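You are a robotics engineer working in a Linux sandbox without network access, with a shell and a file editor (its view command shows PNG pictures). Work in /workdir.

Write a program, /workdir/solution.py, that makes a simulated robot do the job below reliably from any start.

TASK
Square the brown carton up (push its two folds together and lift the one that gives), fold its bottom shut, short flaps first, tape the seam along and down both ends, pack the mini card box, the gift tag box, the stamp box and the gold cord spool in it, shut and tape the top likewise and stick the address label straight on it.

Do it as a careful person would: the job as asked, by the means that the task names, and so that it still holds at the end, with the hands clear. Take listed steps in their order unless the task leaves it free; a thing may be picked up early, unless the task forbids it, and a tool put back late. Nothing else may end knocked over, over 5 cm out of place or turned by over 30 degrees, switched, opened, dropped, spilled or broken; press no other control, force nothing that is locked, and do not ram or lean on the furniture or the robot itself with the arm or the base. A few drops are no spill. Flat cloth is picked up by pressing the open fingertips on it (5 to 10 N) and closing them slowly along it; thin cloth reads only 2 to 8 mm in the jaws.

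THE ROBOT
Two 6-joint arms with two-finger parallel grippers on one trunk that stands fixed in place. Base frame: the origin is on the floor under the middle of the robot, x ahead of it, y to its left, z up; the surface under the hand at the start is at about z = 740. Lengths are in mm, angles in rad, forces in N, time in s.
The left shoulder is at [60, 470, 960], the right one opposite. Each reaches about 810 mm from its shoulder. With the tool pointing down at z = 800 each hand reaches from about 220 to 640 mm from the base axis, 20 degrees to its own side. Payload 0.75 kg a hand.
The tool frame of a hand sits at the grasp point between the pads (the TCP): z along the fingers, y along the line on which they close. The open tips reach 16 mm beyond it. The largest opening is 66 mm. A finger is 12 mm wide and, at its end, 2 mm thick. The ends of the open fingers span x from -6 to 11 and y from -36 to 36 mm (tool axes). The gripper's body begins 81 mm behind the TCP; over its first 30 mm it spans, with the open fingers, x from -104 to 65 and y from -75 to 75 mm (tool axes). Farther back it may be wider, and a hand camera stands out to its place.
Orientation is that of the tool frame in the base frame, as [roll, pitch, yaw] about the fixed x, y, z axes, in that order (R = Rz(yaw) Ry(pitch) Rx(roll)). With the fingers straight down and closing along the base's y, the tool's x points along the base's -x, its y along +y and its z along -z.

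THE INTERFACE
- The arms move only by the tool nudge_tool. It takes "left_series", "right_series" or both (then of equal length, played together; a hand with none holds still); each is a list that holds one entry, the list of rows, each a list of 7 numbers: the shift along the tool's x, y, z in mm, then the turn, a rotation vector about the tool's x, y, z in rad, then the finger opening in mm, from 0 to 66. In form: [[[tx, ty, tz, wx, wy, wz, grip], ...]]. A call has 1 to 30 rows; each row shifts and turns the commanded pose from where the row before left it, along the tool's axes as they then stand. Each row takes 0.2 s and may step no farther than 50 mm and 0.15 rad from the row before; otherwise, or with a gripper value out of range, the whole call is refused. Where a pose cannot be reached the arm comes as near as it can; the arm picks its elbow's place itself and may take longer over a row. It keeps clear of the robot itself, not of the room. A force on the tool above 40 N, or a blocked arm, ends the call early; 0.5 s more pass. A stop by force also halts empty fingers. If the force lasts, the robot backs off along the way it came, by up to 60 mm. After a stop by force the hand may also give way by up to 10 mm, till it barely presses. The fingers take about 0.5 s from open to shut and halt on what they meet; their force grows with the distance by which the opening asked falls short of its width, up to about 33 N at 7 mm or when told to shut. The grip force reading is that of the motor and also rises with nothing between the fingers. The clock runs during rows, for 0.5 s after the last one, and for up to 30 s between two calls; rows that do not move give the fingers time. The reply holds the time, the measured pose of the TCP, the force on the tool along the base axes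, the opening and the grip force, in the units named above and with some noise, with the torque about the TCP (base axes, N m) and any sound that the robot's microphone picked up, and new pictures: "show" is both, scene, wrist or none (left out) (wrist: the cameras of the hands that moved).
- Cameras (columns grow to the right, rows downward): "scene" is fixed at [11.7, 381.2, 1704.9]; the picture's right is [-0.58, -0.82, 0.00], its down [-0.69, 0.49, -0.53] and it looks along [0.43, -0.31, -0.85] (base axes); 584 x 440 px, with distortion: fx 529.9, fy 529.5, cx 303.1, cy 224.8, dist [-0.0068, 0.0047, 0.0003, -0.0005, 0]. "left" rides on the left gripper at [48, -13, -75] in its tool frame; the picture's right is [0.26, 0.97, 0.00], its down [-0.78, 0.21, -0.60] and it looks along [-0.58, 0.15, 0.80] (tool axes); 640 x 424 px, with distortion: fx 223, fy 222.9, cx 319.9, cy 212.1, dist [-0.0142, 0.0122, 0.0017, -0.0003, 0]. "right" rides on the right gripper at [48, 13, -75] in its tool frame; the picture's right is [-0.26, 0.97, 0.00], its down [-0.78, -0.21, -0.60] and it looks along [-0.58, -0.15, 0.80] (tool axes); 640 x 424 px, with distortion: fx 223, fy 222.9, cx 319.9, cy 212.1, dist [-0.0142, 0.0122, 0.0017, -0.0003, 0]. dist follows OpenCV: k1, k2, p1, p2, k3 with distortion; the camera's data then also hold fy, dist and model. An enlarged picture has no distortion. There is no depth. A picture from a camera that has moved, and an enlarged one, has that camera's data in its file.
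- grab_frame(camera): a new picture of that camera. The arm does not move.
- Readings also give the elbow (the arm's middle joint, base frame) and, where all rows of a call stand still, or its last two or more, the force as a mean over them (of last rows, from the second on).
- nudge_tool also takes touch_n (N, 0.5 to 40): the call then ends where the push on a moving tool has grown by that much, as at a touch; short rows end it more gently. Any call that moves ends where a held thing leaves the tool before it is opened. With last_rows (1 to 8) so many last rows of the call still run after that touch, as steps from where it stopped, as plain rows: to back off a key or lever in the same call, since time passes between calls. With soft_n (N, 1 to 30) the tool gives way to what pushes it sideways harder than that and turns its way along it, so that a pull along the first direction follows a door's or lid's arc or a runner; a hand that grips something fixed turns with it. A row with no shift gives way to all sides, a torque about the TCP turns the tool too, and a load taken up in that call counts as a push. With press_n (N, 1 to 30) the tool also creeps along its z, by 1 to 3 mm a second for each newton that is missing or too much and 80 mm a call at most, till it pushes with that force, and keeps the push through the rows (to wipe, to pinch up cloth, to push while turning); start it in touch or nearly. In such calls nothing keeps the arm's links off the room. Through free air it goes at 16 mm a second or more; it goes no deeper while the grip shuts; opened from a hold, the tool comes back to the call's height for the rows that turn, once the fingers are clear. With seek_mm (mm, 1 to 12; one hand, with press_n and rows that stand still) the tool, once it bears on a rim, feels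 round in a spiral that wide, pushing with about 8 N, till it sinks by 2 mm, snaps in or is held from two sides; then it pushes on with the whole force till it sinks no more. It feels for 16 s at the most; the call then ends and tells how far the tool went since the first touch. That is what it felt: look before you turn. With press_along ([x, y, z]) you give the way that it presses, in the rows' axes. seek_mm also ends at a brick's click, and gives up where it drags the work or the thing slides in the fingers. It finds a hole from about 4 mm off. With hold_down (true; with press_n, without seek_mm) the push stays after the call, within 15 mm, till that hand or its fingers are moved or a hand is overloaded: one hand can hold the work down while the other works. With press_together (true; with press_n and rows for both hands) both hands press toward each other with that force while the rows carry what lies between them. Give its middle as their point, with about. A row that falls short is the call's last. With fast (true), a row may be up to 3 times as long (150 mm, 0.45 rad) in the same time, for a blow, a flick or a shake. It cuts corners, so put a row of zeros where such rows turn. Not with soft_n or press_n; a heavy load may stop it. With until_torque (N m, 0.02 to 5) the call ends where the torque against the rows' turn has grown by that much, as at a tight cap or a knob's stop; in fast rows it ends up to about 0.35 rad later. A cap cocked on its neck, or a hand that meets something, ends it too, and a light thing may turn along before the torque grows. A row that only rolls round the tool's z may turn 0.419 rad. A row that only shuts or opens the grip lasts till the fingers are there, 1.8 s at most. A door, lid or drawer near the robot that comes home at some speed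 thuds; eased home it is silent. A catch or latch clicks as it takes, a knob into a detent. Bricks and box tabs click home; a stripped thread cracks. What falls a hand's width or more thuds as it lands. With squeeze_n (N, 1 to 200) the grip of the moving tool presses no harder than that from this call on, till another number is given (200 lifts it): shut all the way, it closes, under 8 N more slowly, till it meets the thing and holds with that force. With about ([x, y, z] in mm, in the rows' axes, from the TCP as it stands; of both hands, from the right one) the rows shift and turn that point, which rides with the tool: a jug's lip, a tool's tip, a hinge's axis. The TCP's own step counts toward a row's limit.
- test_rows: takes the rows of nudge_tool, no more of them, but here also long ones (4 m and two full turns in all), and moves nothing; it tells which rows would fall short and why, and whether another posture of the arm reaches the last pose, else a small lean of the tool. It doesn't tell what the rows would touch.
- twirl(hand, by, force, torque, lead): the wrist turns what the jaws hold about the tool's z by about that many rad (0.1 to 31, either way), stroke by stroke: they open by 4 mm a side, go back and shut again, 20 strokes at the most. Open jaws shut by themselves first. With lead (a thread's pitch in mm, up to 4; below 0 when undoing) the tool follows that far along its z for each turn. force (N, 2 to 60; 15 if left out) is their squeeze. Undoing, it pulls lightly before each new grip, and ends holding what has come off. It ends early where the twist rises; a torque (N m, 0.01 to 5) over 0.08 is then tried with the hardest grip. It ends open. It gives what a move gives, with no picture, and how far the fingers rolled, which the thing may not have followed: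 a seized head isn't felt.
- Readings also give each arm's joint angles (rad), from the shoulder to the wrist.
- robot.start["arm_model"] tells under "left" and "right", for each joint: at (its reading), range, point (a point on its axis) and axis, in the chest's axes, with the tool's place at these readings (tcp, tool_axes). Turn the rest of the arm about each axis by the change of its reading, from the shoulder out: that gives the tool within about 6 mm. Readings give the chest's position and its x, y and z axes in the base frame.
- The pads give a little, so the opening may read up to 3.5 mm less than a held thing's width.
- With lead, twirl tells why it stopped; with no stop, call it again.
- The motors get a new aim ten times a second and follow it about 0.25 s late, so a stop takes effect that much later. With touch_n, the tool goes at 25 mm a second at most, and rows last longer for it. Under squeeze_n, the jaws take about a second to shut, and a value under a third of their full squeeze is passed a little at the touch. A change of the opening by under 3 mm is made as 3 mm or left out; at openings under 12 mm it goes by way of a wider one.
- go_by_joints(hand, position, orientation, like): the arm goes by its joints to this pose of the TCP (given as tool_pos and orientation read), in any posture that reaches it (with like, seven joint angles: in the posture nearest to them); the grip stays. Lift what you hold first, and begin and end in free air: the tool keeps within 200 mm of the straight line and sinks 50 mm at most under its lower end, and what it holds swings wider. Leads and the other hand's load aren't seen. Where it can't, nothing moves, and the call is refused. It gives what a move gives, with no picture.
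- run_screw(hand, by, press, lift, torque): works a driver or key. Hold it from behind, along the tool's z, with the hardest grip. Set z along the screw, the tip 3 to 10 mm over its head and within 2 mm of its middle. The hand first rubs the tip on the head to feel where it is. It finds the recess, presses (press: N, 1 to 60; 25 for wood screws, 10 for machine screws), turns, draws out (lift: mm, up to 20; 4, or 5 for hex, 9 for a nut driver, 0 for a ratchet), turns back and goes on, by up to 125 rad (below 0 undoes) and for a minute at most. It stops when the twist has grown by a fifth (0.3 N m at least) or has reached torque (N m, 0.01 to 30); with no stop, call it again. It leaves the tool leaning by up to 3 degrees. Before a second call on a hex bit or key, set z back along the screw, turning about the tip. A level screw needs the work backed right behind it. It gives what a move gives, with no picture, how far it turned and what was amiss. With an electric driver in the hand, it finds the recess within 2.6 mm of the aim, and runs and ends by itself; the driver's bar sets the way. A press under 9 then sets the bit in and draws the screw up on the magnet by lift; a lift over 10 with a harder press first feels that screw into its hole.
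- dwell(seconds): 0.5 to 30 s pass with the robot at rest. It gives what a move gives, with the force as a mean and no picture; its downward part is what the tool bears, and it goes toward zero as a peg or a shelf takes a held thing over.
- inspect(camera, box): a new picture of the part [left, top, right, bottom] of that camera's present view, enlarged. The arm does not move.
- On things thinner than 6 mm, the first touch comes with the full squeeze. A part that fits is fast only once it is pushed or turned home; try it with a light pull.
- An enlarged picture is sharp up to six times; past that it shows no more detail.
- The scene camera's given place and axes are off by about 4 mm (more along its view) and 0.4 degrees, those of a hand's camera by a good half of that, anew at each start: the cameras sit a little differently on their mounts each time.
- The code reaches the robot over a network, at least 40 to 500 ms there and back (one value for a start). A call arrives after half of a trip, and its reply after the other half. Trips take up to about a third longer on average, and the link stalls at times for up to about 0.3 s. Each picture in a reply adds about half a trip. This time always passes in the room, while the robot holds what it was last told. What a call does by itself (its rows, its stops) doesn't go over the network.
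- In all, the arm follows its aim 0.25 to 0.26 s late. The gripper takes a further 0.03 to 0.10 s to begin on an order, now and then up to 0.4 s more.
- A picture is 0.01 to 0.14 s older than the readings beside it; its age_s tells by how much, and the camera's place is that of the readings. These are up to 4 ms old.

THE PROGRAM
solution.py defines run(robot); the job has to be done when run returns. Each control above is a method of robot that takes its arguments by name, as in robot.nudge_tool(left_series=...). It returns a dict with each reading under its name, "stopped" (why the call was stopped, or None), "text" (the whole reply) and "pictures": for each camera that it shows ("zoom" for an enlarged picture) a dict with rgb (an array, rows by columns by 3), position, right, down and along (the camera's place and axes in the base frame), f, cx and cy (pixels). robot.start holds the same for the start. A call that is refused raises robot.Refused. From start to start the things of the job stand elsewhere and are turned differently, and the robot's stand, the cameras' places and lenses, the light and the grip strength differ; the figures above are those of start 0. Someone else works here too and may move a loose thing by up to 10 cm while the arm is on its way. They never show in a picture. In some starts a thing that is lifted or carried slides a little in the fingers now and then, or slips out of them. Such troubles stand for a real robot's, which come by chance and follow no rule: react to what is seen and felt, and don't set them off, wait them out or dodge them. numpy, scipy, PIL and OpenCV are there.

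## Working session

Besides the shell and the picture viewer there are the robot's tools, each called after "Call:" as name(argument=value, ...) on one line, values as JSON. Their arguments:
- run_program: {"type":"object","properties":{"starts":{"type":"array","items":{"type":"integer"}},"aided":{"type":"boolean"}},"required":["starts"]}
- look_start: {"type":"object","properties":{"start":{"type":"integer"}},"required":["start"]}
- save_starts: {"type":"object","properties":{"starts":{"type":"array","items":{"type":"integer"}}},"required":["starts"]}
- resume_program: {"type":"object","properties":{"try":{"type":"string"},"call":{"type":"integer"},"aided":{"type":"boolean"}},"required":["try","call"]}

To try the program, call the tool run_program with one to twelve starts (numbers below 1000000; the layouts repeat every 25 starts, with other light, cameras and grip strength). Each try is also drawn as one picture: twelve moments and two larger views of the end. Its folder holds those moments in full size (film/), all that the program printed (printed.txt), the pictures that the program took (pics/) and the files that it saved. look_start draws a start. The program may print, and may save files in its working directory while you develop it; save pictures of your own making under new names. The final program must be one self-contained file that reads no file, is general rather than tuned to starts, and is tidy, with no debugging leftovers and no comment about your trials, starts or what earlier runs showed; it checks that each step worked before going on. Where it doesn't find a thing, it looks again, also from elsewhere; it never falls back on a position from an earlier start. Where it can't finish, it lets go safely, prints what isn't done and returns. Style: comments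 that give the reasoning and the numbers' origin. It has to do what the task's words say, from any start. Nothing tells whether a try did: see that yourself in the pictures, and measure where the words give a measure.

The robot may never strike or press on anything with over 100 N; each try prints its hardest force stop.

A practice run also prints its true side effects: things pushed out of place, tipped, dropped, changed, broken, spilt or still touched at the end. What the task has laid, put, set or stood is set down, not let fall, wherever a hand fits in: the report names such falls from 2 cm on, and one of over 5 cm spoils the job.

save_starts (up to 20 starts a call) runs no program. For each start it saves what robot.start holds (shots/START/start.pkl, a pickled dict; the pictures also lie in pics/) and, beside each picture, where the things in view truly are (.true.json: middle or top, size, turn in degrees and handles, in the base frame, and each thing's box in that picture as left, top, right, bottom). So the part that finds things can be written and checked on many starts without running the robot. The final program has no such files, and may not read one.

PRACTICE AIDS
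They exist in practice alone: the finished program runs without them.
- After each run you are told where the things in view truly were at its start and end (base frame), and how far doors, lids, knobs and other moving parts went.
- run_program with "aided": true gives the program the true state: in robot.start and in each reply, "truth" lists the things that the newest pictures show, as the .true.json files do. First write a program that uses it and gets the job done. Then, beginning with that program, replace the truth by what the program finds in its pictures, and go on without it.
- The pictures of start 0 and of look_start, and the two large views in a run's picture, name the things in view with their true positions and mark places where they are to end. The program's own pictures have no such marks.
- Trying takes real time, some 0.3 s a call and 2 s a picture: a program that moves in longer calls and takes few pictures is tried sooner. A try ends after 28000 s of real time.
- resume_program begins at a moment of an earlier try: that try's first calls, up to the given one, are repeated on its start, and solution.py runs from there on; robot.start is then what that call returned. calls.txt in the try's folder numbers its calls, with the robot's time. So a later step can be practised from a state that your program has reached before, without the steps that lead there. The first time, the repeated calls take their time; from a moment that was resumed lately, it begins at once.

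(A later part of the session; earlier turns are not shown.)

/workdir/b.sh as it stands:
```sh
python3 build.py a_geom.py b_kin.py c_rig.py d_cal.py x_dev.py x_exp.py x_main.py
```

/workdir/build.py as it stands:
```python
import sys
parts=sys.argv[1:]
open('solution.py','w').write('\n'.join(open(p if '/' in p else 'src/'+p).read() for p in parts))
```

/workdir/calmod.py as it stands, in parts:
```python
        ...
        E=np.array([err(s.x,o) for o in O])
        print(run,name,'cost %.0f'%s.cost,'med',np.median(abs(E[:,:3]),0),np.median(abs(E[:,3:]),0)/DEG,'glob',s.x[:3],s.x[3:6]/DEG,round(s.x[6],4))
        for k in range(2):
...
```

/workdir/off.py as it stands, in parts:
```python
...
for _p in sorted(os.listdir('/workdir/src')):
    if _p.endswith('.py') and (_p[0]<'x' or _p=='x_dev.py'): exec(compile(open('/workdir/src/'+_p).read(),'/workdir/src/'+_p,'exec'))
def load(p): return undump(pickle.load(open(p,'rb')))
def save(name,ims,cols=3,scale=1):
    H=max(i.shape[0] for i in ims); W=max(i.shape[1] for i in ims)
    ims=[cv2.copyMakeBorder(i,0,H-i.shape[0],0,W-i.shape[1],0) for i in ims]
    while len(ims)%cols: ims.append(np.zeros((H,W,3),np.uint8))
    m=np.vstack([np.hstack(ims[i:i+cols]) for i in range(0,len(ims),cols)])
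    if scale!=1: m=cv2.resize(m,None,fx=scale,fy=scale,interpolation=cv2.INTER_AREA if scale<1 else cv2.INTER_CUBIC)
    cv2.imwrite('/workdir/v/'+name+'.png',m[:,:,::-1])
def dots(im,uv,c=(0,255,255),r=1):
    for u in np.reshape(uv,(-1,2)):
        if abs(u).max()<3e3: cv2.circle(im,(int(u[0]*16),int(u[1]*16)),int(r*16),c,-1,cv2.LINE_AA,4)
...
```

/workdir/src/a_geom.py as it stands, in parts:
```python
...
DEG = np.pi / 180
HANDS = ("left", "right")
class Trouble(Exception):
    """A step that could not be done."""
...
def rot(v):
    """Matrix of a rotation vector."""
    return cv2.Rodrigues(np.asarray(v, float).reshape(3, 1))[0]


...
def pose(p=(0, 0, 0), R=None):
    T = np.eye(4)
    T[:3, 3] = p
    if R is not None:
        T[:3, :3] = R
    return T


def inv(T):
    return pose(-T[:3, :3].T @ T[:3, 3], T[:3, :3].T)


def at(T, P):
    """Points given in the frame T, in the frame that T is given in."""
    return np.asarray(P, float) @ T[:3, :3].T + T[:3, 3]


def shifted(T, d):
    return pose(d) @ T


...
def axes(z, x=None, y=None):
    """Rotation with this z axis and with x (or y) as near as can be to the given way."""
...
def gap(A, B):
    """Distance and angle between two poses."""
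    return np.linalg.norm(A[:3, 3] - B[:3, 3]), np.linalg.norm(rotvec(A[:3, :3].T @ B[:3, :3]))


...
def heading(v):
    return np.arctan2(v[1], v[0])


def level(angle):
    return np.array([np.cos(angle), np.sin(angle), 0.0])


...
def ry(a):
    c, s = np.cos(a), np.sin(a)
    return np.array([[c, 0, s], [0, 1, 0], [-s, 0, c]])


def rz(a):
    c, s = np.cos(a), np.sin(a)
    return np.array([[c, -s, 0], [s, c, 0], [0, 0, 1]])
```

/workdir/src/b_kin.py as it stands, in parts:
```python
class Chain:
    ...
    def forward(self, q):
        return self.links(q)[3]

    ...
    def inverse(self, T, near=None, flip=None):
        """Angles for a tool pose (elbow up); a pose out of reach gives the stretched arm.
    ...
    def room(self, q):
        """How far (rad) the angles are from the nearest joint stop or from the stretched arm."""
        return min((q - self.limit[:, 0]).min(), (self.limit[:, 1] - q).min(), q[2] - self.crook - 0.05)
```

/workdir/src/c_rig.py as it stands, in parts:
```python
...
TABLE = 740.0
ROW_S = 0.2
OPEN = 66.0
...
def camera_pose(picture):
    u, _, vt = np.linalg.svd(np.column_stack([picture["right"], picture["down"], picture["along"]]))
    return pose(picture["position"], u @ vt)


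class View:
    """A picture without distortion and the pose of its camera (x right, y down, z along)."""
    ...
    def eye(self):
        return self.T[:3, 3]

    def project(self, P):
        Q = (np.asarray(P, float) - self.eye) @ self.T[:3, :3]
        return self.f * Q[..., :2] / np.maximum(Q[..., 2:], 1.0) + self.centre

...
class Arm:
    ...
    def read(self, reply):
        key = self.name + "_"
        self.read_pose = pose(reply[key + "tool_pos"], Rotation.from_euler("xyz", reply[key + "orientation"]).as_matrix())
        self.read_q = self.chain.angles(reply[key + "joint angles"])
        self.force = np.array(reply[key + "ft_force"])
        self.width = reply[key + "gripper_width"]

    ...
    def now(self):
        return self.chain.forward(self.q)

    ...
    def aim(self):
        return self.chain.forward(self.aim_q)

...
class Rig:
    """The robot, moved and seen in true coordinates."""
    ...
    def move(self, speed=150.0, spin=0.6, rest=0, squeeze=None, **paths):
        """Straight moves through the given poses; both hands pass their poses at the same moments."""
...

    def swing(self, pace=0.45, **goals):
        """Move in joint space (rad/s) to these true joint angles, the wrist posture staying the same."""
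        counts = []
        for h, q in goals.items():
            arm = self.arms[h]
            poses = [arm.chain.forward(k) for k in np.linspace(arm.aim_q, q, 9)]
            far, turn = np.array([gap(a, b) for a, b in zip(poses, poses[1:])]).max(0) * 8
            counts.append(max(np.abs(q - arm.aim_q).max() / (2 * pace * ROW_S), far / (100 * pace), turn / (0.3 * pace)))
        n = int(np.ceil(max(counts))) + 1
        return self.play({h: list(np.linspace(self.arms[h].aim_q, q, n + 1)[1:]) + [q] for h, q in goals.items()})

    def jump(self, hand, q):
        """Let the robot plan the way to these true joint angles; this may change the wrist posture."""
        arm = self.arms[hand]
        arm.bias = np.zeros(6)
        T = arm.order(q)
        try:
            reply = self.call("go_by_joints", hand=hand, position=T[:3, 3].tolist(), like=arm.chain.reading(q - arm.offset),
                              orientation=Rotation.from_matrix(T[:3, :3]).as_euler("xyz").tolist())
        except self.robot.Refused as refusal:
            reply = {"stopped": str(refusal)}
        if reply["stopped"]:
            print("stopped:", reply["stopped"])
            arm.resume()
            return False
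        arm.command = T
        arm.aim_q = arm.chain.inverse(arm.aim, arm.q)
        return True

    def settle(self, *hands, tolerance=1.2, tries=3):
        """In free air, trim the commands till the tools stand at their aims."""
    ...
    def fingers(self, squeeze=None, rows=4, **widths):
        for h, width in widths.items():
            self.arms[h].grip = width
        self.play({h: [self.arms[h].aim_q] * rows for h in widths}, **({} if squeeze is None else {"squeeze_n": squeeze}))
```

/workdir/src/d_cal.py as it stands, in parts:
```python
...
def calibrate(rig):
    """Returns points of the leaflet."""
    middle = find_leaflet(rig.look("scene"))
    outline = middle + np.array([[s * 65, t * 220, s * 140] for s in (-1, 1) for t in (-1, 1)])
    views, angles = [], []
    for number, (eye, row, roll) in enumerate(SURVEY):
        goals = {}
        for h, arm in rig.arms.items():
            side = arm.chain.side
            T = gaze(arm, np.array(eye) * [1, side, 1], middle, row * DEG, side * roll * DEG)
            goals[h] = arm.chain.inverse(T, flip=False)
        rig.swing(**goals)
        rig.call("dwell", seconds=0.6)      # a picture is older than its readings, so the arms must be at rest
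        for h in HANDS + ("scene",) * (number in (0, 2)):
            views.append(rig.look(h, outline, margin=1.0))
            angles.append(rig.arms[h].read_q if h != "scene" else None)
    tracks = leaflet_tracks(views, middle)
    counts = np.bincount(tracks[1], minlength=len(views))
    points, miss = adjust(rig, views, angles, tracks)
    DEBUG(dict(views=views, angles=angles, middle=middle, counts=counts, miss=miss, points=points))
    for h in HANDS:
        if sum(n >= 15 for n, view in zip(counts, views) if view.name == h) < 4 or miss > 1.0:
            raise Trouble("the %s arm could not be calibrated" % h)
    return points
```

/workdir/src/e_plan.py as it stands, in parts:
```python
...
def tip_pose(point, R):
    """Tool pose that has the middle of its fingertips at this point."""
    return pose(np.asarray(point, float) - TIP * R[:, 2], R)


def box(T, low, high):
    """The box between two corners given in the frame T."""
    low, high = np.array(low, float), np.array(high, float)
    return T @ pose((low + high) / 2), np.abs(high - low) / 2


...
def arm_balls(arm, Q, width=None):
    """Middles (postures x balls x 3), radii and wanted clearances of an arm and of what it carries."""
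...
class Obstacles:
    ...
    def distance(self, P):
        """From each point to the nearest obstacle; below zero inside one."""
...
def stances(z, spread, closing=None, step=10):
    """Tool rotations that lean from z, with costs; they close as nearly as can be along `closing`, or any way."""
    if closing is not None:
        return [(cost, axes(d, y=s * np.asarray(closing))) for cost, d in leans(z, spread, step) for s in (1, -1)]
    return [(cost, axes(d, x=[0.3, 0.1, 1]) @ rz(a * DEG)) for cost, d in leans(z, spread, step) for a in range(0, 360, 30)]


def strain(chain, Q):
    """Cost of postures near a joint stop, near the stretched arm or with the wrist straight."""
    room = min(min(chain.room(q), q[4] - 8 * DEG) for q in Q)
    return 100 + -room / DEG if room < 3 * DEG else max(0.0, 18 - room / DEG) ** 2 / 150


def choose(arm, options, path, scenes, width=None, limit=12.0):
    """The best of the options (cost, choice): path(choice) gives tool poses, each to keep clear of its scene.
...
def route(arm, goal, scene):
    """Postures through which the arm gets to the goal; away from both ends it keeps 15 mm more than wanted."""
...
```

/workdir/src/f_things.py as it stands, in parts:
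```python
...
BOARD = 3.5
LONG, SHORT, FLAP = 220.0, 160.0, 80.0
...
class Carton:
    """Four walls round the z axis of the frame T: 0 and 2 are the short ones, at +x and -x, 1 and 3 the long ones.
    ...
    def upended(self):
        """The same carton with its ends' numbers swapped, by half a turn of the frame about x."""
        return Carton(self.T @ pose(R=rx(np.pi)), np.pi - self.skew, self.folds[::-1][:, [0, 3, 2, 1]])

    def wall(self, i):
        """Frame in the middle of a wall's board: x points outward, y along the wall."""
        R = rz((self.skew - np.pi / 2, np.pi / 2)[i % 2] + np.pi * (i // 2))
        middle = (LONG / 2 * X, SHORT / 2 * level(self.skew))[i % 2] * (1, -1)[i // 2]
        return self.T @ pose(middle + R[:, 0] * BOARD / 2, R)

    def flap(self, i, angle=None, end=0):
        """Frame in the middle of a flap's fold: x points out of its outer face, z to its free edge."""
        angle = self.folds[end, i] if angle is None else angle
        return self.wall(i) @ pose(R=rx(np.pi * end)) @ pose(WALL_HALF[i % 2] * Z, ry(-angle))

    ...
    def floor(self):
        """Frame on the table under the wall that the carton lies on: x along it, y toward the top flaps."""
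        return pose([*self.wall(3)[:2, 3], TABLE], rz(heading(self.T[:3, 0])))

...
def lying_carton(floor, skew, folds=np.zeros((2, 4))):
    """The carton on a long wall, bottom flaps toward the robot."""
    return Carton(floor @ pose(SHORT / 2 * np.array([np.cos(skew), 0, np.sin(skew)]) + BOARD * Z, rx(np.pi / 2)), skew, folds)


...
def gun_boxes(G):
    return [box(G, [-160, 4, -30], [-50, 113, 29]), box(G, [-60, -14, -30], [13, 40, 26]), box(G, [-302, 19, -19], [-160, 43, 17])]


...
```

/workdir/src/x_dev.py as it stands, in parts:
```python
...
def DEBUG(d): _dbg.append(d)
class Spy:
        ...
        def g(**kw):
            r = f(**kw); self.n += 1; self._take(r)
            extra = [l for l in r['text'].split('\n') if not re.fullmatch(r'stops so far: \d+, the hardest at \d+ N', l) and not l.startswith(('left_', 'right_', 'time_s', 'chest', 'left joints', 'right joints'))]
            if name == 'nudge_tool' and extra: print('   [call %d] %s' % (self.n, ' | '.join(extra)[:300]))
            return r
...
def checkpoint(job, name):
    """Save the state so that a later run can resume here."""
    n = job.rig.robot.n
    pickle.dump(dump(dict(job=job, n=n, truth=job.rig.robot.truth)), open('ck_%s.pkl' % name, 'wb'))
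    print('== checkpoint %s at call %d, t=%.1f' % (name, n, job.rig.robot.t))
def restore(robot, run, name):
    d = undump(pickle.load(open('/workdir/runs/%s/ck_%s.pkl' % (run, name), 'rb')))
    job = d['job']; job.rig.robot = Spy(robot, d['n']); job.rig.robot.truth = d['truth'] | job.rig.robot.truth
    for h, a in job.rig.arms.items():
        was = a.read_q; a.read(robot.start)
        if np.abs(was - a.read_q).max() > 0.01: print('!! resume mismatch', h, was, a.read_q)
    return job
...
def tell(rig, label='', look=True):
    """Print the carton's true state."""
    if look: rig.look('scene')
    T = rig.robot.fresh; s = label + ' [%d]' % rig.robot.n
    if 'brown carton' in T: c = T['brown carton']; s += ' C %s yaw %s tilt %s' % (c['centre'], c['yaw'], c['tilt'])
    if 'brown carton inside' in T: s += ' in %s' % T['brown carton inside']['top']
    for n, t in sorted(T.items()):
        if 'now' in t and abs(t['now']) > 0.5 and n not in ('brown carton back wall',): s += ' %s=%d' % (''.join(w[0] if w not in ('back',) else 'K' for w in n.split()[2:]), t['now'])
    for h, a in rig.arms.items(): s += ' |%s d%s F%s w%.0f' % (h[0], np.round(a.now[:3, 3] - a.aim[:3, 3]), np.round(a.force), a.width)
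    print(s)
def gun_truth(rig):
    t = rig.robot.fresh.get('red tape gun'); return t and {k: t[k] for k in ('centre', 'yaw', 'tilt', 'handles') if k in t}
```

```bash
cd /workdir; python3 - <<'E'
p='/workdir/src/c_rig.py'; s=open(p).read()
a=s.index("    def swing(self"); b=s.index("    def jump(self")
s=s[:a]+'''    def rows_of(self, pace=0.45, **ways):
        """Postures, one a row, that take the arms through these true joint angles and end together."""
        joints = {}
        for h, way in ways.items():
            arm, joints[h] = self.arms[h], []
            for a, b in zip([arm.aim_q] + way, way):
                poses = [arm.chain.forward(k) for k in np.linspace(a, b, 9)]
                far, turn = np.array([gap(*pair) for pair in zip(poses, poses[1:])]).max(0) * 8
                count = max(np.abs(b - a).max() / (2 * pace * ROW_S), far / (100 * pace), turn / (0.3 * pace))
                joints[h] += list(np.linspace(a, b, int(count) + 3)[1:])
        count = max(len(qs) for qs in joints.values()) + 1
        return {h: qs + qs[-1:] * (count - len(qs)) for h, qs in joints.items()}

'''+s[b:]
open(p,'w').write(s)
p='/workdir/src/d_cal.py'; s=open(p).read()
s=s.replace("goals[h] = arm.chain.inverse(T, flip=False)\n        rig.swing(**goals)","goals[h] = [arm.chain.inverse(T, flip=False)]\n        rig.play(rig.rows_of(**goals))")
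s=s.replace("    DEBUG(dict(views=views, angles=angles, middle=middle, counts=counts, miss=miss, points=points))\n","")
open(p,'w').write(s)
E
cat > src/h_job.py <<'E'

# ---------------------------------------------------------------------------
# The job.
# ---------------------------------------------------------------------------
GIVE = 1.8      # mm by which an aim must lie beyond a surface for each newton of push


class Job:
    def __init__(self, robot):
        self.rig = Rig(robot)
        self.carton = None
        self.things = {"table": [box(np.eye(4), [-300, -1500, TABLE - 200], [1500, 1500, TABLE])],
                       "stand": [box(np.eye(4), [-300, -400, 0], [170, 400, 835])]}

    # -- Getting about ------------------------------------------------------

    def scene(self, carton=None, without=(), more=(), other=None):
        """What an arm has to keep clear of; other is (hand, pose or None) for the other arm."""
        carton = carton or self.carton
        boxes = [b for name, some in self.things.items() if name not in without for b in some] + list(more)
        if carton is not None and "carton" not in without:
            boxes += carton.boxes()
        if other is not None:
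            arm = self.rig.arms[other[0]]
            other = arm_balls(arm, arm.aim_q if other[1] is None else arm.chain.inverse(other[1], flip=False))
        return Obstacles(boxes, other)

    def pick(self, hand, options, path, scenes, what, width=0.0):
        cost, choice = choose(self.rig.arms[hand], options, path, scenes, width)
        if choice is None:
            raise Trouble("the %s hand has no room to %s" % (hand, what))
        NOTE("pick", what, hand, cost, choice)
        return choice

    def travel(self, **poses):
        """Bring the hands to these poses by free ways: both at once, unless they would meet."""
        rig = self.rig
        goals = {h: rig.arms[h].chain.inverse(T, flip=False) for h, T in poses.items()}
        if len(goals) == 2:
            joints = rig.rows_of(**{h: route(rig.arms[h], q, self.scene()) for h, q in goals.items()})
            (a, radii_a, _), (b, radii_b, _) = (arm_balls(rig.arms[h], joints[h]) for h in HANDS)
            apart = np.array([(cdist(p, q) - radii_a[:, None] - radii_b).min() for p, q in zip(a, b)])
            if apart.min() > min(40, apart[0] - 1, apart[-1] - 1):
                return self.ran(rig.play(joints))
        for h, q in goals.items():
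            way = route(rig.arms[h], q, self.scene(other=(HANDS[h == "left"], None)))
            self.ran(rig.play(rig.rows_of(**{h: way})))

    def ran(self, through):
        if not through:
            raise Trouble("an arm met something that it should not have")

    def approach(self, back=50.0, speed=100.0, **poses):
        """Travel to just behind these poses, then go in along the fingers."""
        self.travel(**{h: T @ pose(-back * Z) for h, T in poses.items()})
        self.ran(self.rig.move(speed=speed, rest=1, **poses))

    def park(self, *hands):
        """Hands up and out to their sides."""
        down = axes(-Z, x=-X)
        self.travel(**{h: pose([300, self.rig.arms[h].chain.side * 470, 1060], down) for h in hands or HANDS})

    # -- Squaring -----------------------------------------------------------

    def square_up(self):
        rig, C = self.rig, self.carton.floor()
        way = C[:3, :3]
        # skew, distance of the fingertip from the fold that stays down, elevation of the fingers (degrees, mm, degrees)
        sweep = np.array([[0, 148, 55], [10, 147, 53], [20, 146, 50], [35, 143, 44], [50, 140, 38], [65, 135, 33],
                          [80, 135, 30], [92, 135, 30], [104, 135, 32], [116, 135, 35]], float)
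        scenes = [self.scene(lying_carton(C, max(2, skew) * DEG)) for skew in sweep[:, 0]]

        def pin(R, y=-128.5, z=BOARD + 1.5):
            return tip_pose(at(C, [35, y, z]), R)

        def lifting(choice, radius=None):
            bearing, roll = choice
            poses = []
            for skew, r, elevation in sweep * [DEG, 1, DEG]:
                z = way @ (np.cos(elevation) * level(np.pi - bearing) - np.sin(elevation) * Z)
                r = radius or r
                point = [LONG / 2 + r * np.cos(skew) + BOARD * np.sin(skew), -30, r * np.sin(skew) - 1]
                poses.append(tip_pose(at(C, point), axes(z, y=Z) @ rz(roll)))
            return poses

        options = [(cost, R) for cost, R in stances(way @ [0, 1, -1], 30, closing=Z, step=5)]
        R = self.pick("left", options, lambda R: [pin(R)] * len(scenes), scenes, "hold the carton down")
        options = [(((bearing - 15) / 30) ** 2, (bearing * DEG, roll * DEG)) for bearing in range(-10, 51, 10) for roll in (0, 180)]
        choice = self.pick("right", options, lambda c: [shifted(T, 4 * Z) for T in lifting(c, 165)], scenes, "lift the fold")
        arc = lifting(choice)
        outside = shifted(arc[0], way @ [24, 0, 8])
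        rig.left.grip = rig.right.grip = 0
        self.travel(left=pin(R, -150, 45), right=shifted(outside, 45 * Z))
        rig.move(left=pin(R, -138, 9.5), right=outside, speed=80)
        rig.settle(*HANDS)
        rig.move(left=[pin(R, -124, 9.5), pin(R, -120, 3.5), pin(R, -121, -9)], speed=15, rest=1)
        TELL(self, "pin")
        rig.move(right=[shifted(outside, -9 * Z), arc[0]], speed=25, rest=1)
        TELL(self, "wedge")
        rig.move(right=arc[1:3], speed=40, rest=1)
        TELL(self, "20")
        rig.move(right=arc[3:5], speed=60, rest=1)
        TELL(self, "50")
        rig.move(right=arc[5:8], speed=60, rest=1)
        TELL(self, "92")
        self.arc, self.C, self.R = arc, C, R
E
cat > src/x_truth.py <<'E'

WALLS = ('right', 'back', 'left', 'front')
def sym(c, k):
    """the 4 relabelings of a carton (each is its own inverse)"""
    if k & 1: c = c.upended()
    if k & 2: c = Carton(c.T @ pose(R=rz(np.pi)), c.skew, c.folds[:, [2, 3, 0, 1]])
    return c
def true_carton(guess, T):
    def res(x, c0):
        c = Carton(c0.T @ pose(x[:3], rot(x[3:6] / 100)), c0.skew + x[6] / 100, c0.folds); r = [x * 0.003]
        for i, w in enumerate(WALLS):
            t = T.get('brown carton' if i == 3 else 'brown carton %s wall' % w)
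            if t: r.append(c.wall(i)[:3, 3] - t['centre'])
            if t and 'axis' in t: r.append(30 * np.cross(c.T[:3, 2], t['axis']))
            if t and i in (0, 2): r.append([2 * (c.skew / DEG - t['now'])])
            if t and i == 1: r.append([2 * (180 - c.skew / DEG - t['now'])])
            for e, n in enumerate(('bottom', 'top')):
                t = T.get('brown carton %s %s flap' % (w, n))
                if t: r += [c.flap(i, end=e)[:3, 3] - t['pivot'], 0.5 * (at(c.flap(i, t['now'] * DEG, e), [0, 0, 40]) - t['centre'])]
        return np.concatenate(r)
    fits = [(least_squares(res, np.zeros(7), args=(sym(guess, k),), method='lm' if len(res(np.zeros(7), guess)) > 7 else 'trf'), k) for k in range(4)]
    f, k = min(fits, key=lambda f: f[0].cost + 1e-3 * (f[0].x ** 2).sum()); c0 = sym(guess, k); x = f.x
    c = Carton(c0.T @ pose(x[:3], rot(x[3:6] / 100)), c0.skew + x[6] / 100, c0.folds); seen = np.zeros((2, 4))
    for i, w in enumerate(WALLS):
        for e, n in enumerate(('bottom', 'top')):
            t = T.get('brown carton %s %s flap' % (w, n))
            if t: c.folds[e, i] = t['now'] * DEG; seen[e, i] = 1
    return sym(c, k), sym(Carton(c.T, c.skew, seen), k).folds, f.cost
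def cstr(c, seen=np.ones((2, 4))):
    f = lambda e: ','.join('%d' % round(a / DEG) if s else '?' for a, s in zip(c.folds[e], seen[e]))
    return 'K%s hd %.0f up%s skew %.0f F0[%s] F1[%s]' % (np.round(c.T[:3, 3]), heading(c.T[:3, 0]) / DEG, np.round(c.T[2, :3] / DEG), c.skew / DEG, f(0), f(1))
def TELL(job, label, guess=None, look=True):
    rig = job.rig
    if look: rig.look('scene')
    c, seen, cost = true_carton(guess or job.carton, rig.robot.fresh)
    s = '%s [%d] %s' % (label, rig.robot.n, cstr(c, seen)) + (' cost %.0f' % cost if cost > 12 else '')
    for h, a in rig.arms.items(): s += ' |%s d%s w%.0f' % (h[0], np.round(a.now[:3, 3] - a.aim[:3, 3]), a.width)
    print(re.sub(r'\.(?=[ \]])', '', re.sub(r' +', ' ', s)).replace('[ ', '[').replace('-0 ', '0 ').replace('-0]', '0]'))
    return c
def NOTE(*a):
    def f(v):
        if isinstance(v, np.ndarray) and v.shape == (3, 3): return 'z%s y%s' % (np.round(v[:, 2], 2), np.round(v[:, 1], 2))
        if isinstance(v, tuple): return '(' + ','.join(f(u) for u in v) + ')'
        return '%.2f' % v if isinstance(v, float) else str(v)
    print('  ', *map(f, a))
def true_things(job, T):
    fr = lambda t: pose([*t['centre'][:2], TABLE], rz(t['yaw'] * DEG))
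    for n, k, top in (('goods tray', 'tray', 40), ('label feeder', 'feeder', 78), ('shirt basket', 'basket', 125)):
        if n in T: s = np.array(T[n]['size']) / 2; job.things[k] = [box(fr(T[n]), [-s[0], -s[1], 0], [s[0], s[1], top])]
    if 'red tape gun' in T: job.G = fr(T['red tape gun']) @ pose([142, -48.5, 30]); job.things['gun'] = gun_boxes(job.G)
    if 'brown carton' in T and job.carton is None: job.carton = lying_carton(fr(T['brown carton']), 2 * DEG)
def leaflet_box(job, P):
    m = np.median(P, 0); n = np.linalg.svd(P - m)[2][2]; n *= -np.sign(n[0])
    job.things['leaflet'] = [box(pose(m, axes(n, y=Z)), [-230, -170, -5], [230, 170, 5])]
E
cat > src/x_main.py <<'E'
def run(robot):
    job=restore(robot,'008_start10','cal'); rig=job.rig
    for a in rig.arms.values(): a.carried=None
    job.carton=None
    job.things={"table": [box(np.eye(4), [-300, -1500, TABLE - 200], [1500, 1500, TABLE])],
                       "stand": [box(np.eye(4), [-300, -400, 0], [170, 400, 835])]}
    true_things(job,rig.robot.truth); leaflet_box(job,job.leaflet); print(list(job.things))
    job.square_up()
    checkpoint(job,'92')
    for k in (8,9):
        rig.move(right=job.arc[k],speed=60,rest=1); TELL(job,'arc%d'%k)
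        rig.move(right=job.arc[5:k][::-1],speed=60,rest=2); TELL(job,'back')
        rig.move(right=job.arc[6:k+1],speed=60)
    rig.move(right=job.arc[5:9][::-1],speed=60,rest=2)
    job.carton=TELL(job,'back')
    checkpoint(job,'open')
E
cat > src/x_exp.py <<'E'
def tip(p,z,x=None,y=None): return tip_pose(p,axes(z,x=x,y=y))
def gunpose(p,eps,t=-X):
    a=np.cross(Z,t); return pose(p,axes(a,x=-(np.cos(eps*DEG)*t+np.sin(eps*DEG)*Z)))
def gerr(job):
    rig=job.rig; g=gun_truth(rig); G=rig.right.now@inv(job.H)
    if g:
        c,h=at(inv(G),g['centre']),at(inv(G),g['handles'][0]); d=c-h
        print('      gun err',np.round(c-[-142,48.5,-1]),'swivel %.1f pry %.1f'%(np.arctan2(d[2],d[0])/DEG,np.arctan2(d[1],d[0])/DEG-10.25),'roller',np.round(G[:3,3]))
E
echo 'python3 build.py a_geom.py b_kin.py c_rig.py d_cal.py e_plan.py f_things.py h_job.py x_dev.py x_truth.py x_exp.py x_main.py' > b.sh
sed -i "s/(_p\[0\]<'x' or _p=='x_dev.py')/(_p[0]<'x' or _p in('x_dev.py','x_truth.py','x_exp.py'))/" off.py
cat > fake.py <<'E'
# a stand-in robot without physics: arms go exactly where told. For checking plans offline.
exec(open('/workdir/off.py').read())
class FakeRig(Rig):
    def call(self, control, **kw): return {'stopped': None}
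    def look(self, *a, **k): return None
    def play(self, joints, **o):
        n = len(next(iter(joints.values()))); self.rows = getattr(self, 'rows', 0) + n + 4 * int(np.ceil(n / 30))
        for h, qs in joints.items():
            a = self.arms[h]
            for q in qs:
                if a.chain.room(q) < 0.02: print('  !! limit', h, np.round(q / DEG)); break
            for p, q in zip([a.aim_q] + list(qs), qs):
                if np.abs(p - q).max() > 0.3: print('  !! jump', h, np.round(p / DEG), np.round(q / DEG)); break
            a.aim_q = qs[-1]; a.read_q = qs[-1] - a.offset
        return True
def fakejob(n):
    start = pickle.load(open('/workdir/shots/%d/start.pkl' % n, 'rb'))
    class R: pass
    r = R(); r.start = start; job = Job(r); job.rig.__class__ = FakeRig
    T = {}
    for f in glob.glob('/workdir/shots/%d/pics/000_*.true.json' % n):
        for t in json.load(open(f))['things']: T[t['name']] = t
    if 'brown carton' not in T: return None
    c = T['brown carton']
    T.setdefault('red tape gun', dict(centre=[c['centre'][0] + 15, c['centre'][1] - 365, 0], yaw=0))
    if 'address label' in T: l = T['address label']; T.setdefault('label feeder', dict(centre=[l['centre'][0] + 25, l['centre'][1] - 5, 0], yaw=l['yaw'], size=[120, 118, 75]))
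    true_things(job, T); job.truth = T
    job.things['leaflet'] = [box(pose([max(770, c['centre'][0] + 340), 0, 873], axes([-0.9, 0, 0.42], y=Z)), [-300, -150, -5], [300, 150, 5])]
    return job
def TELL(job, label, guess=None, look=True): return guess or job.carton
E
cat > t1.py <<'E'
exec(open('/workdir/fake.py').read())
for n in range(25):
    job=fakejob(n)
    if job is None: continue
    t=_time.time(); print(n)
    try: job.park(); job.square_up()
    except Trouble as e: print('  TROUBLE',e)
    print('   t %.1f rows %d'%(_time.time()-t,job.rig.rows))
E
python3 t1.py 2>&1 | head -70
```

```text
0
   pick hold the carton down left 3.52 z[ 0.5  -0.48 -0.72] y[-0.52  0.5  -0.69]
   pick lift the fold right 3.12 (0.87,3.14)
   t 0.5 rows 150
1
   pick hold the carton down left 9.92 z[ 0.33 -0.42 -0.85] y[ 0.52 -0.66  0.53]
   pick lift the fold right 3.73 (0.87,3.14)
   t 0.5 rows 127
2
   pick hold the carton down left 1.55 z[ 0.7  -0.26 -0.66] y[ 0.62 -0.23  0.75]
  TROUBLE the right hand has no room to lift the fold
   t 0.1 rows 17
3
   pick hold the carton down left 0.16 z[ 0.7  -0.1  -0.71] y[ 0.7  -0.1   0.71]
   pick lift the fold right 7.24 (0.17,0.00)
   t 0.1 rows 118
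4
   pick hold the carton down left 9.34 z[ 0.31  0.41 -0.86] y[-0.52 -0.68 -0.52]
   pick lift the fold right 11.16 (0.17,0.00)
   t 0.5 rows 135
5
   pick hold the carton down left 0.16 z[ 0.7  -0.09 -0.71] y[ 0.7  -0.09  0.71]
   pick lift the fold right 7.21 (0.17,0.00)
   t 0.1 rows 117
6
   pick hold the carton down left 0.16 z[ 0.7   0.12 -0.71] y[0.7  0.12 0.71]
   pick lift the fold right 11.45 (0.35,0.00)
   t 0.1 rows 118
7
   pick hold the carton down left 0.15 z[ 0.7   0.09 -0.71] y[0.7  0.09 0.71]
   pick lift the fold right 8.48 (0.52,0.00)
   t 0.1 rows 108
8
   pick hold the carton down left 1.84 z[ 0.54 -0.44 -0.72] y[-0.56  0.46 -0.69]
   pick lift the fold right 1.73 (0.70,3.14)
   t 0.4 rows 148
9
   pick hold the carton down left 0.74 z[ 0.69  0.15 -0.71] y[0.69 0.15 0.71]
   pick lift the fold right 10.87 (0.52,0.00)
   t 0.2 rows 118
10
   pick hold the carton down left 0.16 z[ 0.71  0.   -0.71] y[0.71 0.   0.71]
   pick lift the fold right 7.09 (0.17,0.00)
   t 0.1 rows 118
11
   pick hold the carton down left 0.22 z[ 0.74 -0.06 -0.67] y[ 0.67 -0.05  0.74]
   pick lift the fold right 7.07 (0.17,0.00)
   t 0.1 rows 118
12
   pick hold the carton down left 2.72 z[ 0.56 -0.41 -0.72] y[-0.58  0.43 -0.69]
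   pick lift the fold right 1.70 (0.70,3.14)
   t 0.5 rows 146
13
   pick hold the carton down left 0.82 z[ 0.58  0.41 -0.7 ] y[0.57 0.41 0.71]
   pick lift the fold right 11.62 (0.52,0.00)
   t 0.3 rows 117
14
   pick hold the carton down left 1.88 z[ 0.71 -0.24 -0.67] y[ 0.63 -0.21  0.74]
   pick lift the fold right 11.01 (0.17,0.00)
   t 0.1 rows 121
15
   pick hold the carton down left 0.94 z[ 0.64  0.38 -0.67] y[0.58 0.34 0.74]
  TROUBLE the right hand has no room to lift the fold
   t 0.3 rows 11
16
   pick hold the carton down left 0.48 z[ 0.62 -0.42 -0.66] y[-0.55  0.37 -0.75]
   pick lift the fold right 2.27 (0.70,3.14)
   t 0.2 rows 146
17
   pick hold the carton down left 0.16 z[ 0.71  0.01 -0.71] y[0.71 0.01 0.71]
```

```bash
cd /workdir; cat >> src/x_truth.py <<'E'
def WHY(arm, poses, scenes, width=0.0):
    Q = []
    for T in poses: Q.append(arm.chain.inverse(T, Q[-1] if Q else None, flip=False))
    M, r, w = arm_balls(arm, Q, width); out = []
    for k, (m, q) in enumerate(zip(M, Q)):
        sc = scenes if isinstance(scenes, Obstacles) else scenes[k]
        s = r + w - sc.distance(m); i = s.argmax()
        if s[i] > 1 or strain(arm.chain, [q]) > 0.3: out.append('#%d short %.0f ball%s at%s strain %.1f%s' % (k, s[i], np.round(at(inv(poses[k]), m[i])).astype(int), np.round(m[i]).astype(int), strain(arm.chain, [q]), np.round(q / DEG).astype(int)))
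    for o in out[:4]: print('      ', re.sub(' +', ' ', o))
E
python3 - <<'E'
p='/workdir/src/h_job.py'; s=open(p).read()
s=s.replace('''        NOTE("pick", what, hand, cost, choice)
''','''        NOTE("pick", what, hand, cost, choice)
        if cost > 3: WHY(self.rig.arms[hand], path(choice), scenes, width)
''')
open(p,'w').write(s)
E
sed -i 's/for n in range(25)/for n in map(int,sys.argv[1:])/' t1.py; python3 t1.py 10 1 4 6
```

```text
10
   pick hold the carton down left 0.16 z[ 0.71  0.   -0.71] y[0.71 0.   0.71]
   pick lift the fold right 7.09 (0.17,0.00)
       #0 short 20 ball[ -8 -62 -86] at[ 457 -344 791] strain 0.0[ 16 37 107 62 35 -26]
   t 0.1 rows 118
1
   pick hold the carton down left 9.92 z[ 0.33 -0.42 -0.85] y[ 0.52 -0.66  0.53]
       #0 short 20 ball[ -8 -62 -86] at[174 187 798] strain 1.3[-67 25 132 138 12 -62]
       #1 short 20 ball[ -8 -62 -86] at[174 187 798] strain 1.3[-67 25 132 138 12 -62]
       #2 short 20 ball[ -8 -62 -86] at[174 187 798] strain 1.3[-67 25 132 138 12 -62]
       #3 short 20 ball[ -8 -62 -86] at[174 187 798] strain 1.3[-67 25 132 138 12 -62]
   pick lift the fold right 3.73 (0.87,3.14)
       #0 short 4 ball[ -98 9 -108] at[ 196 -103 839] strain 0.4[ 60 27 131 -124 18 58]
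       #1 short -4 ball[-5 -3 7] at[ 310 -138 780] strain 0.4[ 61 22 132 -117 18 51]
   t 0.5 rows 127
4
   pick hold the carton down left 9.34 z[ 0.31  0.41 -0.86] y[-0.52 -0.68 -0.52]
       #0 short 23 ball[ -8 62 -86] at[171 25 800] strain 0.0[-76 44 90 26 69 127]
       #1 short 23 ball[ -8 62 -86] at[171 25 800] strain 0.0[-76 44 90 26 69 127]
       #2 short 23 ball[ -8 62 -86] at[171 25 800] strain 0.0[-76 44 90 26 69 127]
       #3 short 24 ball[ 56 -13 -81] at[262 39 835] strain 0.0[-76 44 90 26 69 127]
   pick lift the fold right 11.16 (0.17,0.00)
       #0 short 32 ball[ -8 -62 -86] at[ 377 -229 791] strain 0.0[ 36 35 112 72 28 -26]
       #1 short 14 ball[-10 -8 -20] at[ 381 -146 796] strain 0.0[ 36 31 113 71 30 -24]
   t 0.5 rows 135
6
   pick hold the carton down left 0.16 z[ 0.7   0.12 -0.71] y[0.7  0.12 0.71]
   pick lift the fold right 11.45 (0.35,0.00)
       #0 short 32 ball[ -8 -62 -86] at[ 477 -177 791] strain 0.0[35 49 82 48 33 7]
       #1 short 14 ball[-10 -8 -20] at[493 -96 796] strain 0.0[34 45 83 50 35 7]
   t 0.1 rows 118
```

```bash
cd /workdir; python3 - <<'E'
exec(open('off.py').read())
ims=[]
for n in (4,1,21,10):
    s=pickle.load(open('shots/%d/start.pkl'%n,'rb'))
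    for c in ('scene','left','right'):
        p=s['pictures'][c]; v=View(p,camera_pose(p),c); im=v.rgb.copy()
        for x,z,col in ((170,833,(0,255,255)),(170,740,(255,0,255))):
            dots(im,v.project(np.array([[x,y,z] for y in range(-600,601,50)])),col,1.5)
        ims.append(im)
save('a',ims,3,0.85)
E
```

```text
(no output)
```

View /workdir/v/a.png

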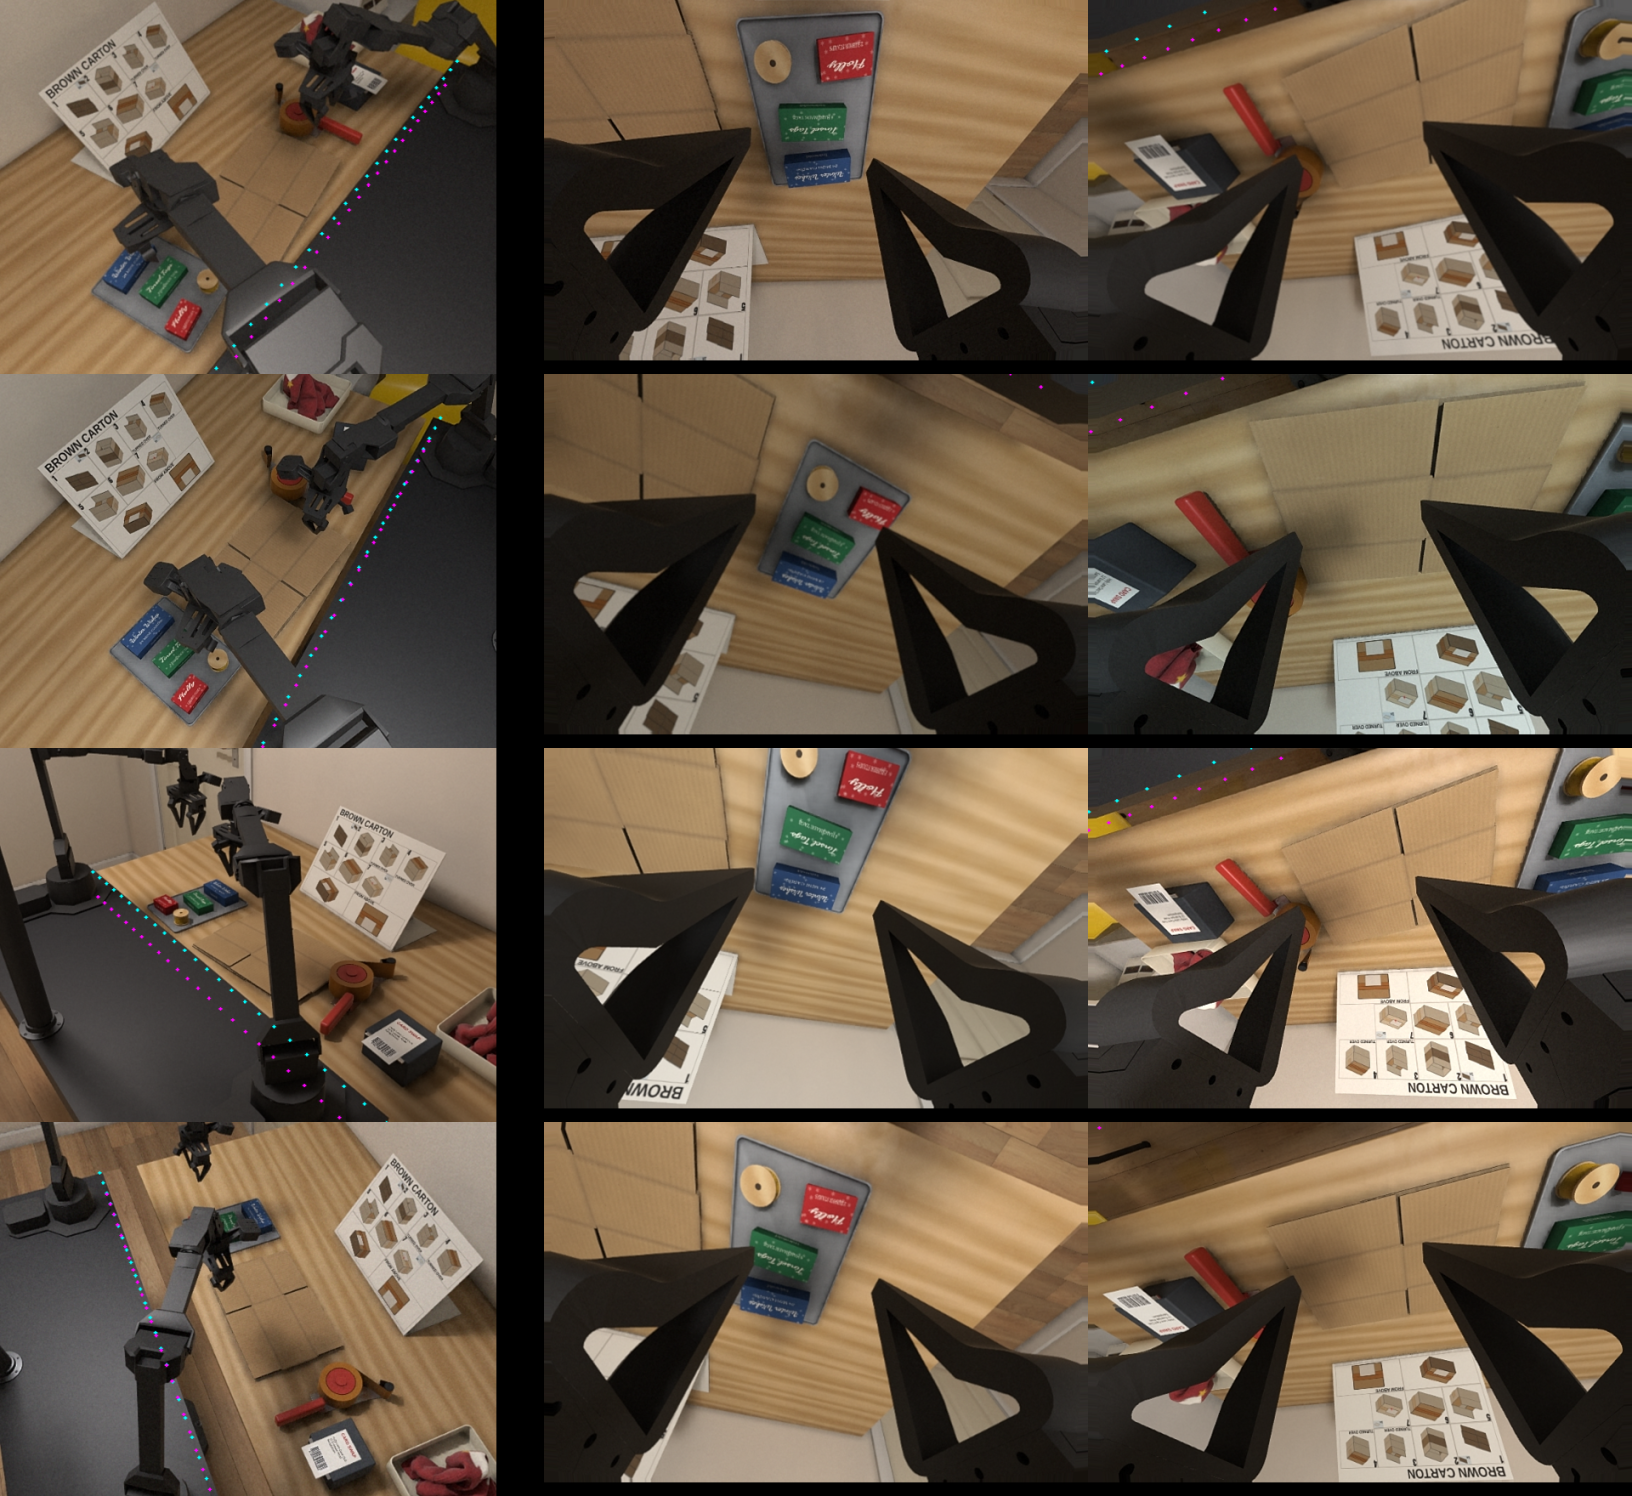

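```bash
cd /workdir; python3 - <<'E'
p='/workdir/src/h_job.py'; s=open(p).read()
a=s.index("    def square_up"); 
s=s[:a]+'''    def square_up(self):
        rig, C = self.rig, self.carton.floor()
        way = C[:3, :3]
        # skew, distance of the fingertip from the fold that stays down, elevation of the fingers (degrees, mm, degrees)
        sweep = np.array([[0, 148, 55], [10, 147, 53], [20, 146, 50], [35, 143, 44], [50, 140, 38], [65, 138, 33],
                          [80, 138, 30], [92, 138, 30], [104, 138, 32], [116, 138, 35]], float)
        scenes = [self.scene(lying_carton(C, max(2, skew) * DEG)) for skew in sweep[:, 0]]

        def pin(R, y=-128.5, z=BOARD + 1.5):
            return tip_pose(at(C, [35, y, z]), R)

        def lifting(choice, preload=True):
            place, steep, bearing, side = choice
            poses = []
            for skew, r, elevation in sweep:
                elevation = (elevation + steep * max(0, 1 - skew / 50)) * DEG
                z = way @ (np.cos(elevation) * level(np.pi - bearing * DEG) - np.sin(elevation) * Z)
                r = r if preload else max(r, 166 - skew / 8)
                point = [LONG / 2, place, -1 if preload else 3] + ry(-skew * DEG) @ [r, 0, -BOARD * np.sin(skew * DEG)]
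                poses.append(tip_pose(at(C, point), axes(z, y=side * Z)) @ pose([0, side * OPEN / 2, 0]))
            return poses

        options = stances(way @ [0, 1, -1], 30, closing=Z, step=5)
        R = self.pick("left", options, lambda R: [pin(R)] * len(scenes), scenes, "hold the carton down")
        options = [((abs(place + 35) / 60) ** 2 + (steep / 20) ** 2 + (bearing / 40) ** 2, (place, steep, bearing, side))
                   for place in (-72, -55, -35, 0, 35, 70) for steep in (0, 7, 14, 20) for bearing in range(-20, 51, 10) for side in (1, -1)]
        choice = self.pick("right", options, lambda c: lifting(c, False), scenes, "lift the fold", OPEN)
        arc = lifting(choice)
        outside = shifted(arc[0], way @ [22, 0, 8])
        rig.left.grip, rig.right.grip = 0, OPEN
        self.travel(left=pin(R, -150, 45), right=shifted(outside, 70 * Z))
        rig.move(left=pin(R, -138, 9.5), right=outside, speed=80)
        rig.settle(*HANDS)
        rig.move(left=[pin(R, -124, 9.5), pin(R, -120, 3.5), pin(R, -121, -9)], speed=15, rest=1)
        TELL(self, "pin")
        rig.move(right=[shifted(outside, -9 * Z), arc[0]], speed=25, rest=1)
        TELL(self, "wedge")
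        rig.move(right=arc[1:3], speed=40, rest=1)
        TELL(self, "20")
        rig.move(right=arc[3:5], speed=60, rest=1)
        TELL(self, "50")
        rig.move(right=arc[5:8], speed=60, rest=1)
        TELL(self, "92")
        self.arc, self.C, self.R = arc, C, R
'''
s=s.replace("[-300, -400, 0], [170, 400, 835]","[-300, -640, 0], [172, 640, 835]")
open(p,'w').write(s)
E
sed -i 's/\[-300, -400, 0\], \[170, 400, 835\]/[-300, -640, 0], [172, 640, 835]/' src/x_main.py
python3 t1.py 10 13 15 17 19 23 2| grep -v "hold the"; sh b.sh
```

```text
10
   pick lift the fold right 0.45 (-35,0,10,1)
   t 0.1 rows 120
13
   pick lift the fold right 3.39 (-72,20,30,1)
       #8 short -3 ball[ 5 -36 7] at[366 59 895] strain 0.6[55 31 90 80 16 0]
       #9 short -3 ball[ 5 -36 7] at[358 88 883] strain 0.7[58 36 82 57 16 24]
   t 0.7 rows 120
15
   pick lift the fold right 2.22 (-72,7,20,1)
   t 0.6 rows 112
17
   pick lift the fold right 0.67 (-55,0,10,1)
   t 0.1 rows 122
19
   pick lift the fold right 0.59 (-35,7,0,1)
   t 0.1 rows 121
23
   pick lift the fold right 0.61 (-35,7,0,1)
   t 0.1 rows 112
2
   pick lift the fold right 1.79 (35,7,0,1)
   t 0.5 rows 124
```

Call:
resume_program(try="008_start10", call=31, aided=true)

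```text
start 10: the program ran to its end; ended at 86 s after 27 calls; force stops 0; side effects: swap front bottom is still touched; picture: runs/023_start10/film.png
truly, at the start (base frame, mm): brown carton middle [498.0, 40.0, 742.0], turned -90.0 degrees; mini card box middle [588.0, 295.0, 761.0], turned -88.0 degrees; brown carton inside top [453.0, 40.0, 823.0], turned -90.0 degrees; gift tag box middle [498.0, 290.0, 758.0], turned -93.0 degrees; stamp box middle [410.0, 338.0, 759.0], turned -86.0 degrees; gold cord spool middle [410.0, 243.0, 761.0], turned 90.0 degrees; address label middle [447.0, -495.0, 815.0], turned -90.0 degrees; goods tray middle [498.0, 295.0, 745.0], turned -90.0 degrees; brown carton back bottom flap middle [407.0, -120.0, 751.0], turned to 0.0 degrees (shut 90.0, open 0.0); brown carton right bottom flap middle [411.0, -150.0, 745.0], turned to -0.0 degrees (shut 90.0, open 0.0); brown carton front bottom flap middle [407.0, 40.0, 742.0], turned to 0.0 degrees (shut 90.0, open 0.0); brown carton left bottom flap middle [411.0, 70.0, 748.0], turned to 0.0 degrees (shut 90.0, open 0.0); brown carton back wall middle [498.0, -120.0, 751.0], turned to 178.0 degrees (shut 90.0, open 0.0); brown carton right wall middle [498.0, -150.0, 745.0], turned to 2.0 degrees (shut 90.0, open 0.0); brown carton left wall middle [498.0, 70.0, 748.0], turned to 2.0 degrees (shut 90.0, open 0.0); brown carton back top flap middle [589.0, -120.0, 751.0], turned to 0.0 degrees (shut 90.0, open 0.0)
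truly, at the end (base frame, mm): brown carton middle [508.0, 77.0, 742.0], turned -88.0 degrees; mini card box middle [588.0, 295.0, 761.0], turned -88.0 degrees; brown carton inside top [464.0, 76.0, 824.0], turned -88.0 degrees; gift tag box middle [498.0, 290.0, 758.0], turned -93.0 degrees; stamp box middle [410.0, 338.0, 759.0], turned -86.0 degrees; gold cord spool middle [410.0, 243.0, 761.0], turned 90.0 degrees; address label middle [447.0, -495.0, 815.0], turned -90.0 degrees; brown carton front bottom flap middle [417.0, 74.0, 743.0], turned to 0.5 degrees (shut 90.0, open 0.0); brown carton back bottom flap middle [422.0, -85.0, 752.0], turned to -0.2 degrees (shut 90.0, open 0.0); brown carton left bottom flap middle [420.0, 105.0, 749.0], turned to -0.2 degrees (shut 90.0, open 0.0); brown carton back wall middle [514.0, -83.0, 752.0], turned to 178.0 degrees (shut 90.0, open 0.0); brown carton left wall middle [507.0, 107.0, 749.0], turned to 2.0 degrees (shut 90.0, open 0.0); brown carton right top flap middle [602.0, -110.0, 745.0], turned to 0.7 degrees (shut 90.0, open 0.0); brown carton back top flap middle [605.0, -80.0, 751.0], turned to -0.4 degrees (shut 90.0, open 0.0); brown carton front top flap middle [600.0, 80.0, 742.0], turned to 0.8 degrees (shut 90.0, open 0.0); brown carton left top flap middle [595.0, 110.0, 749.0], turned to -0.8 degrees (shut 90.0, open 0.0)
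truly, parts that move: brown carton back bottom flap turns from 90 (shut) to 0 (open) degrees: 0 at the start, -0.2 to 0 on the way, -0.2 at the end; brown carton right bottom flap turns from 90 (shut) to 0 (open) degrees: -0 at the start, -0 to 0.4 on the way, 0.4 at the end; brown carton front bottom flap turns from 90 (shut) to 0 (open) degrees: 0 at the start, -1.1 to 0.5 on the way, 0.5 at the end; brown carton left bottom flap turns from 90 (shut) to 0 (open) degrees: 0 at the start, -0.2 to 1.5 on the way, -0.2 at the end; brown carton back wall turns from 90 (shut) to 0 (open) degrees: 178 at the start, 178 to 178 on the way, 178 at the end; brown carton right wall turns from 90 (shut) to 0 (open) degrees: 2 at the start, 2 to 2 on the way, 2 at the end; brown carton left wall turns from 90 (shut) to 0 (open) degrees: 2 at the start, 2 to 2 on the way, 2 at the end; brown carton back top flap turns from 90 (shut) to 0 (open) degrees: 0 at the start, -0.4 to 0 on the way, -0.4 at the end
['table', 'stand', 'tray', 'feeder', 'gun', 'leaflet']
   pick hold the carton down left 0.15 z[ 0.71  0.   -0.71] y[0.71 0.   0.71]
   pick lift the fold right 0.36 (-35,0,0,1)
pin [38] K[500 -41 746] hd -90 up[0 57 0] skew 2 F0[?,0,0,0] F1[?,0,0,0] |l d[5 -7 18] w0 |r d[0 0 0] w66
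wedge [40] K[501 -41 746] hd -89 up[0 57 0] skew 2 F0[?,0,0,0] F1[?,0,0,0] |l d[6 -8 18] w0 |r d[4 -9 1] w66
20 [42] K[489 -37 810] hd -87 up[0 50 -27] skew 2 F0[?,0,2,-1] F1[0,0,?,0] |l d[5 -8 22] w0 |r d[6 -16 -6] w66
50 [44] K[511 -3 747] hd -88 up[0 57 0] skew 2 F0[?,0,0,0] F1[1,0,?,1] |l d[3 -5 7] w0 |r d[2 1 5] w66
92 [46] K[511 -3 747] hd -88 up[0 57 0] skew 2 F0[0,0,0,0] F1[1,0,?,?] |l d[3 -5 7] w0 |r d[2 2 9] w66
== checkpoint 92 at call 46, t=66.4
arc8 [48] K[511 -3 747] hd -88 up[0 57 0] skew 2 F0[0,0,0,0] F1[1,0,?,?] |l d[3 -5 7] w0 |r d[2 2 10] w66
back [50] K[511 -3 747] hd -88 up[0 57 0] skew 2 F0[?,0,0,0] F1[1,0,-1,1] |l d[3 -5 7] w0 |r d[0 0 6] w66
arc9 [53] K[511 -3 747] hd -88 up[0 57 0] skew 2 F0[0,0,0,0] F1[?,0,?,1] |l d[3 -5 7] w0 |r d[2 2 14] w66
back [55] K[511 -3 747] hd -88 up[0 57 0] skew 2 F0[?,0,0,0] F1[1,0,-1,1] |l d[3 -5 7] w0 |r d[1 3 11] w66
back [58] K[511 -3 747] hd -88 up[0 57 0] skew 2 F0[?,0,0,0] F1[1,0,-1,1] |l d[3 -5 7] w0 |r d[1 3 10] w66
== checkpoint open at call 58, t=85.6
```

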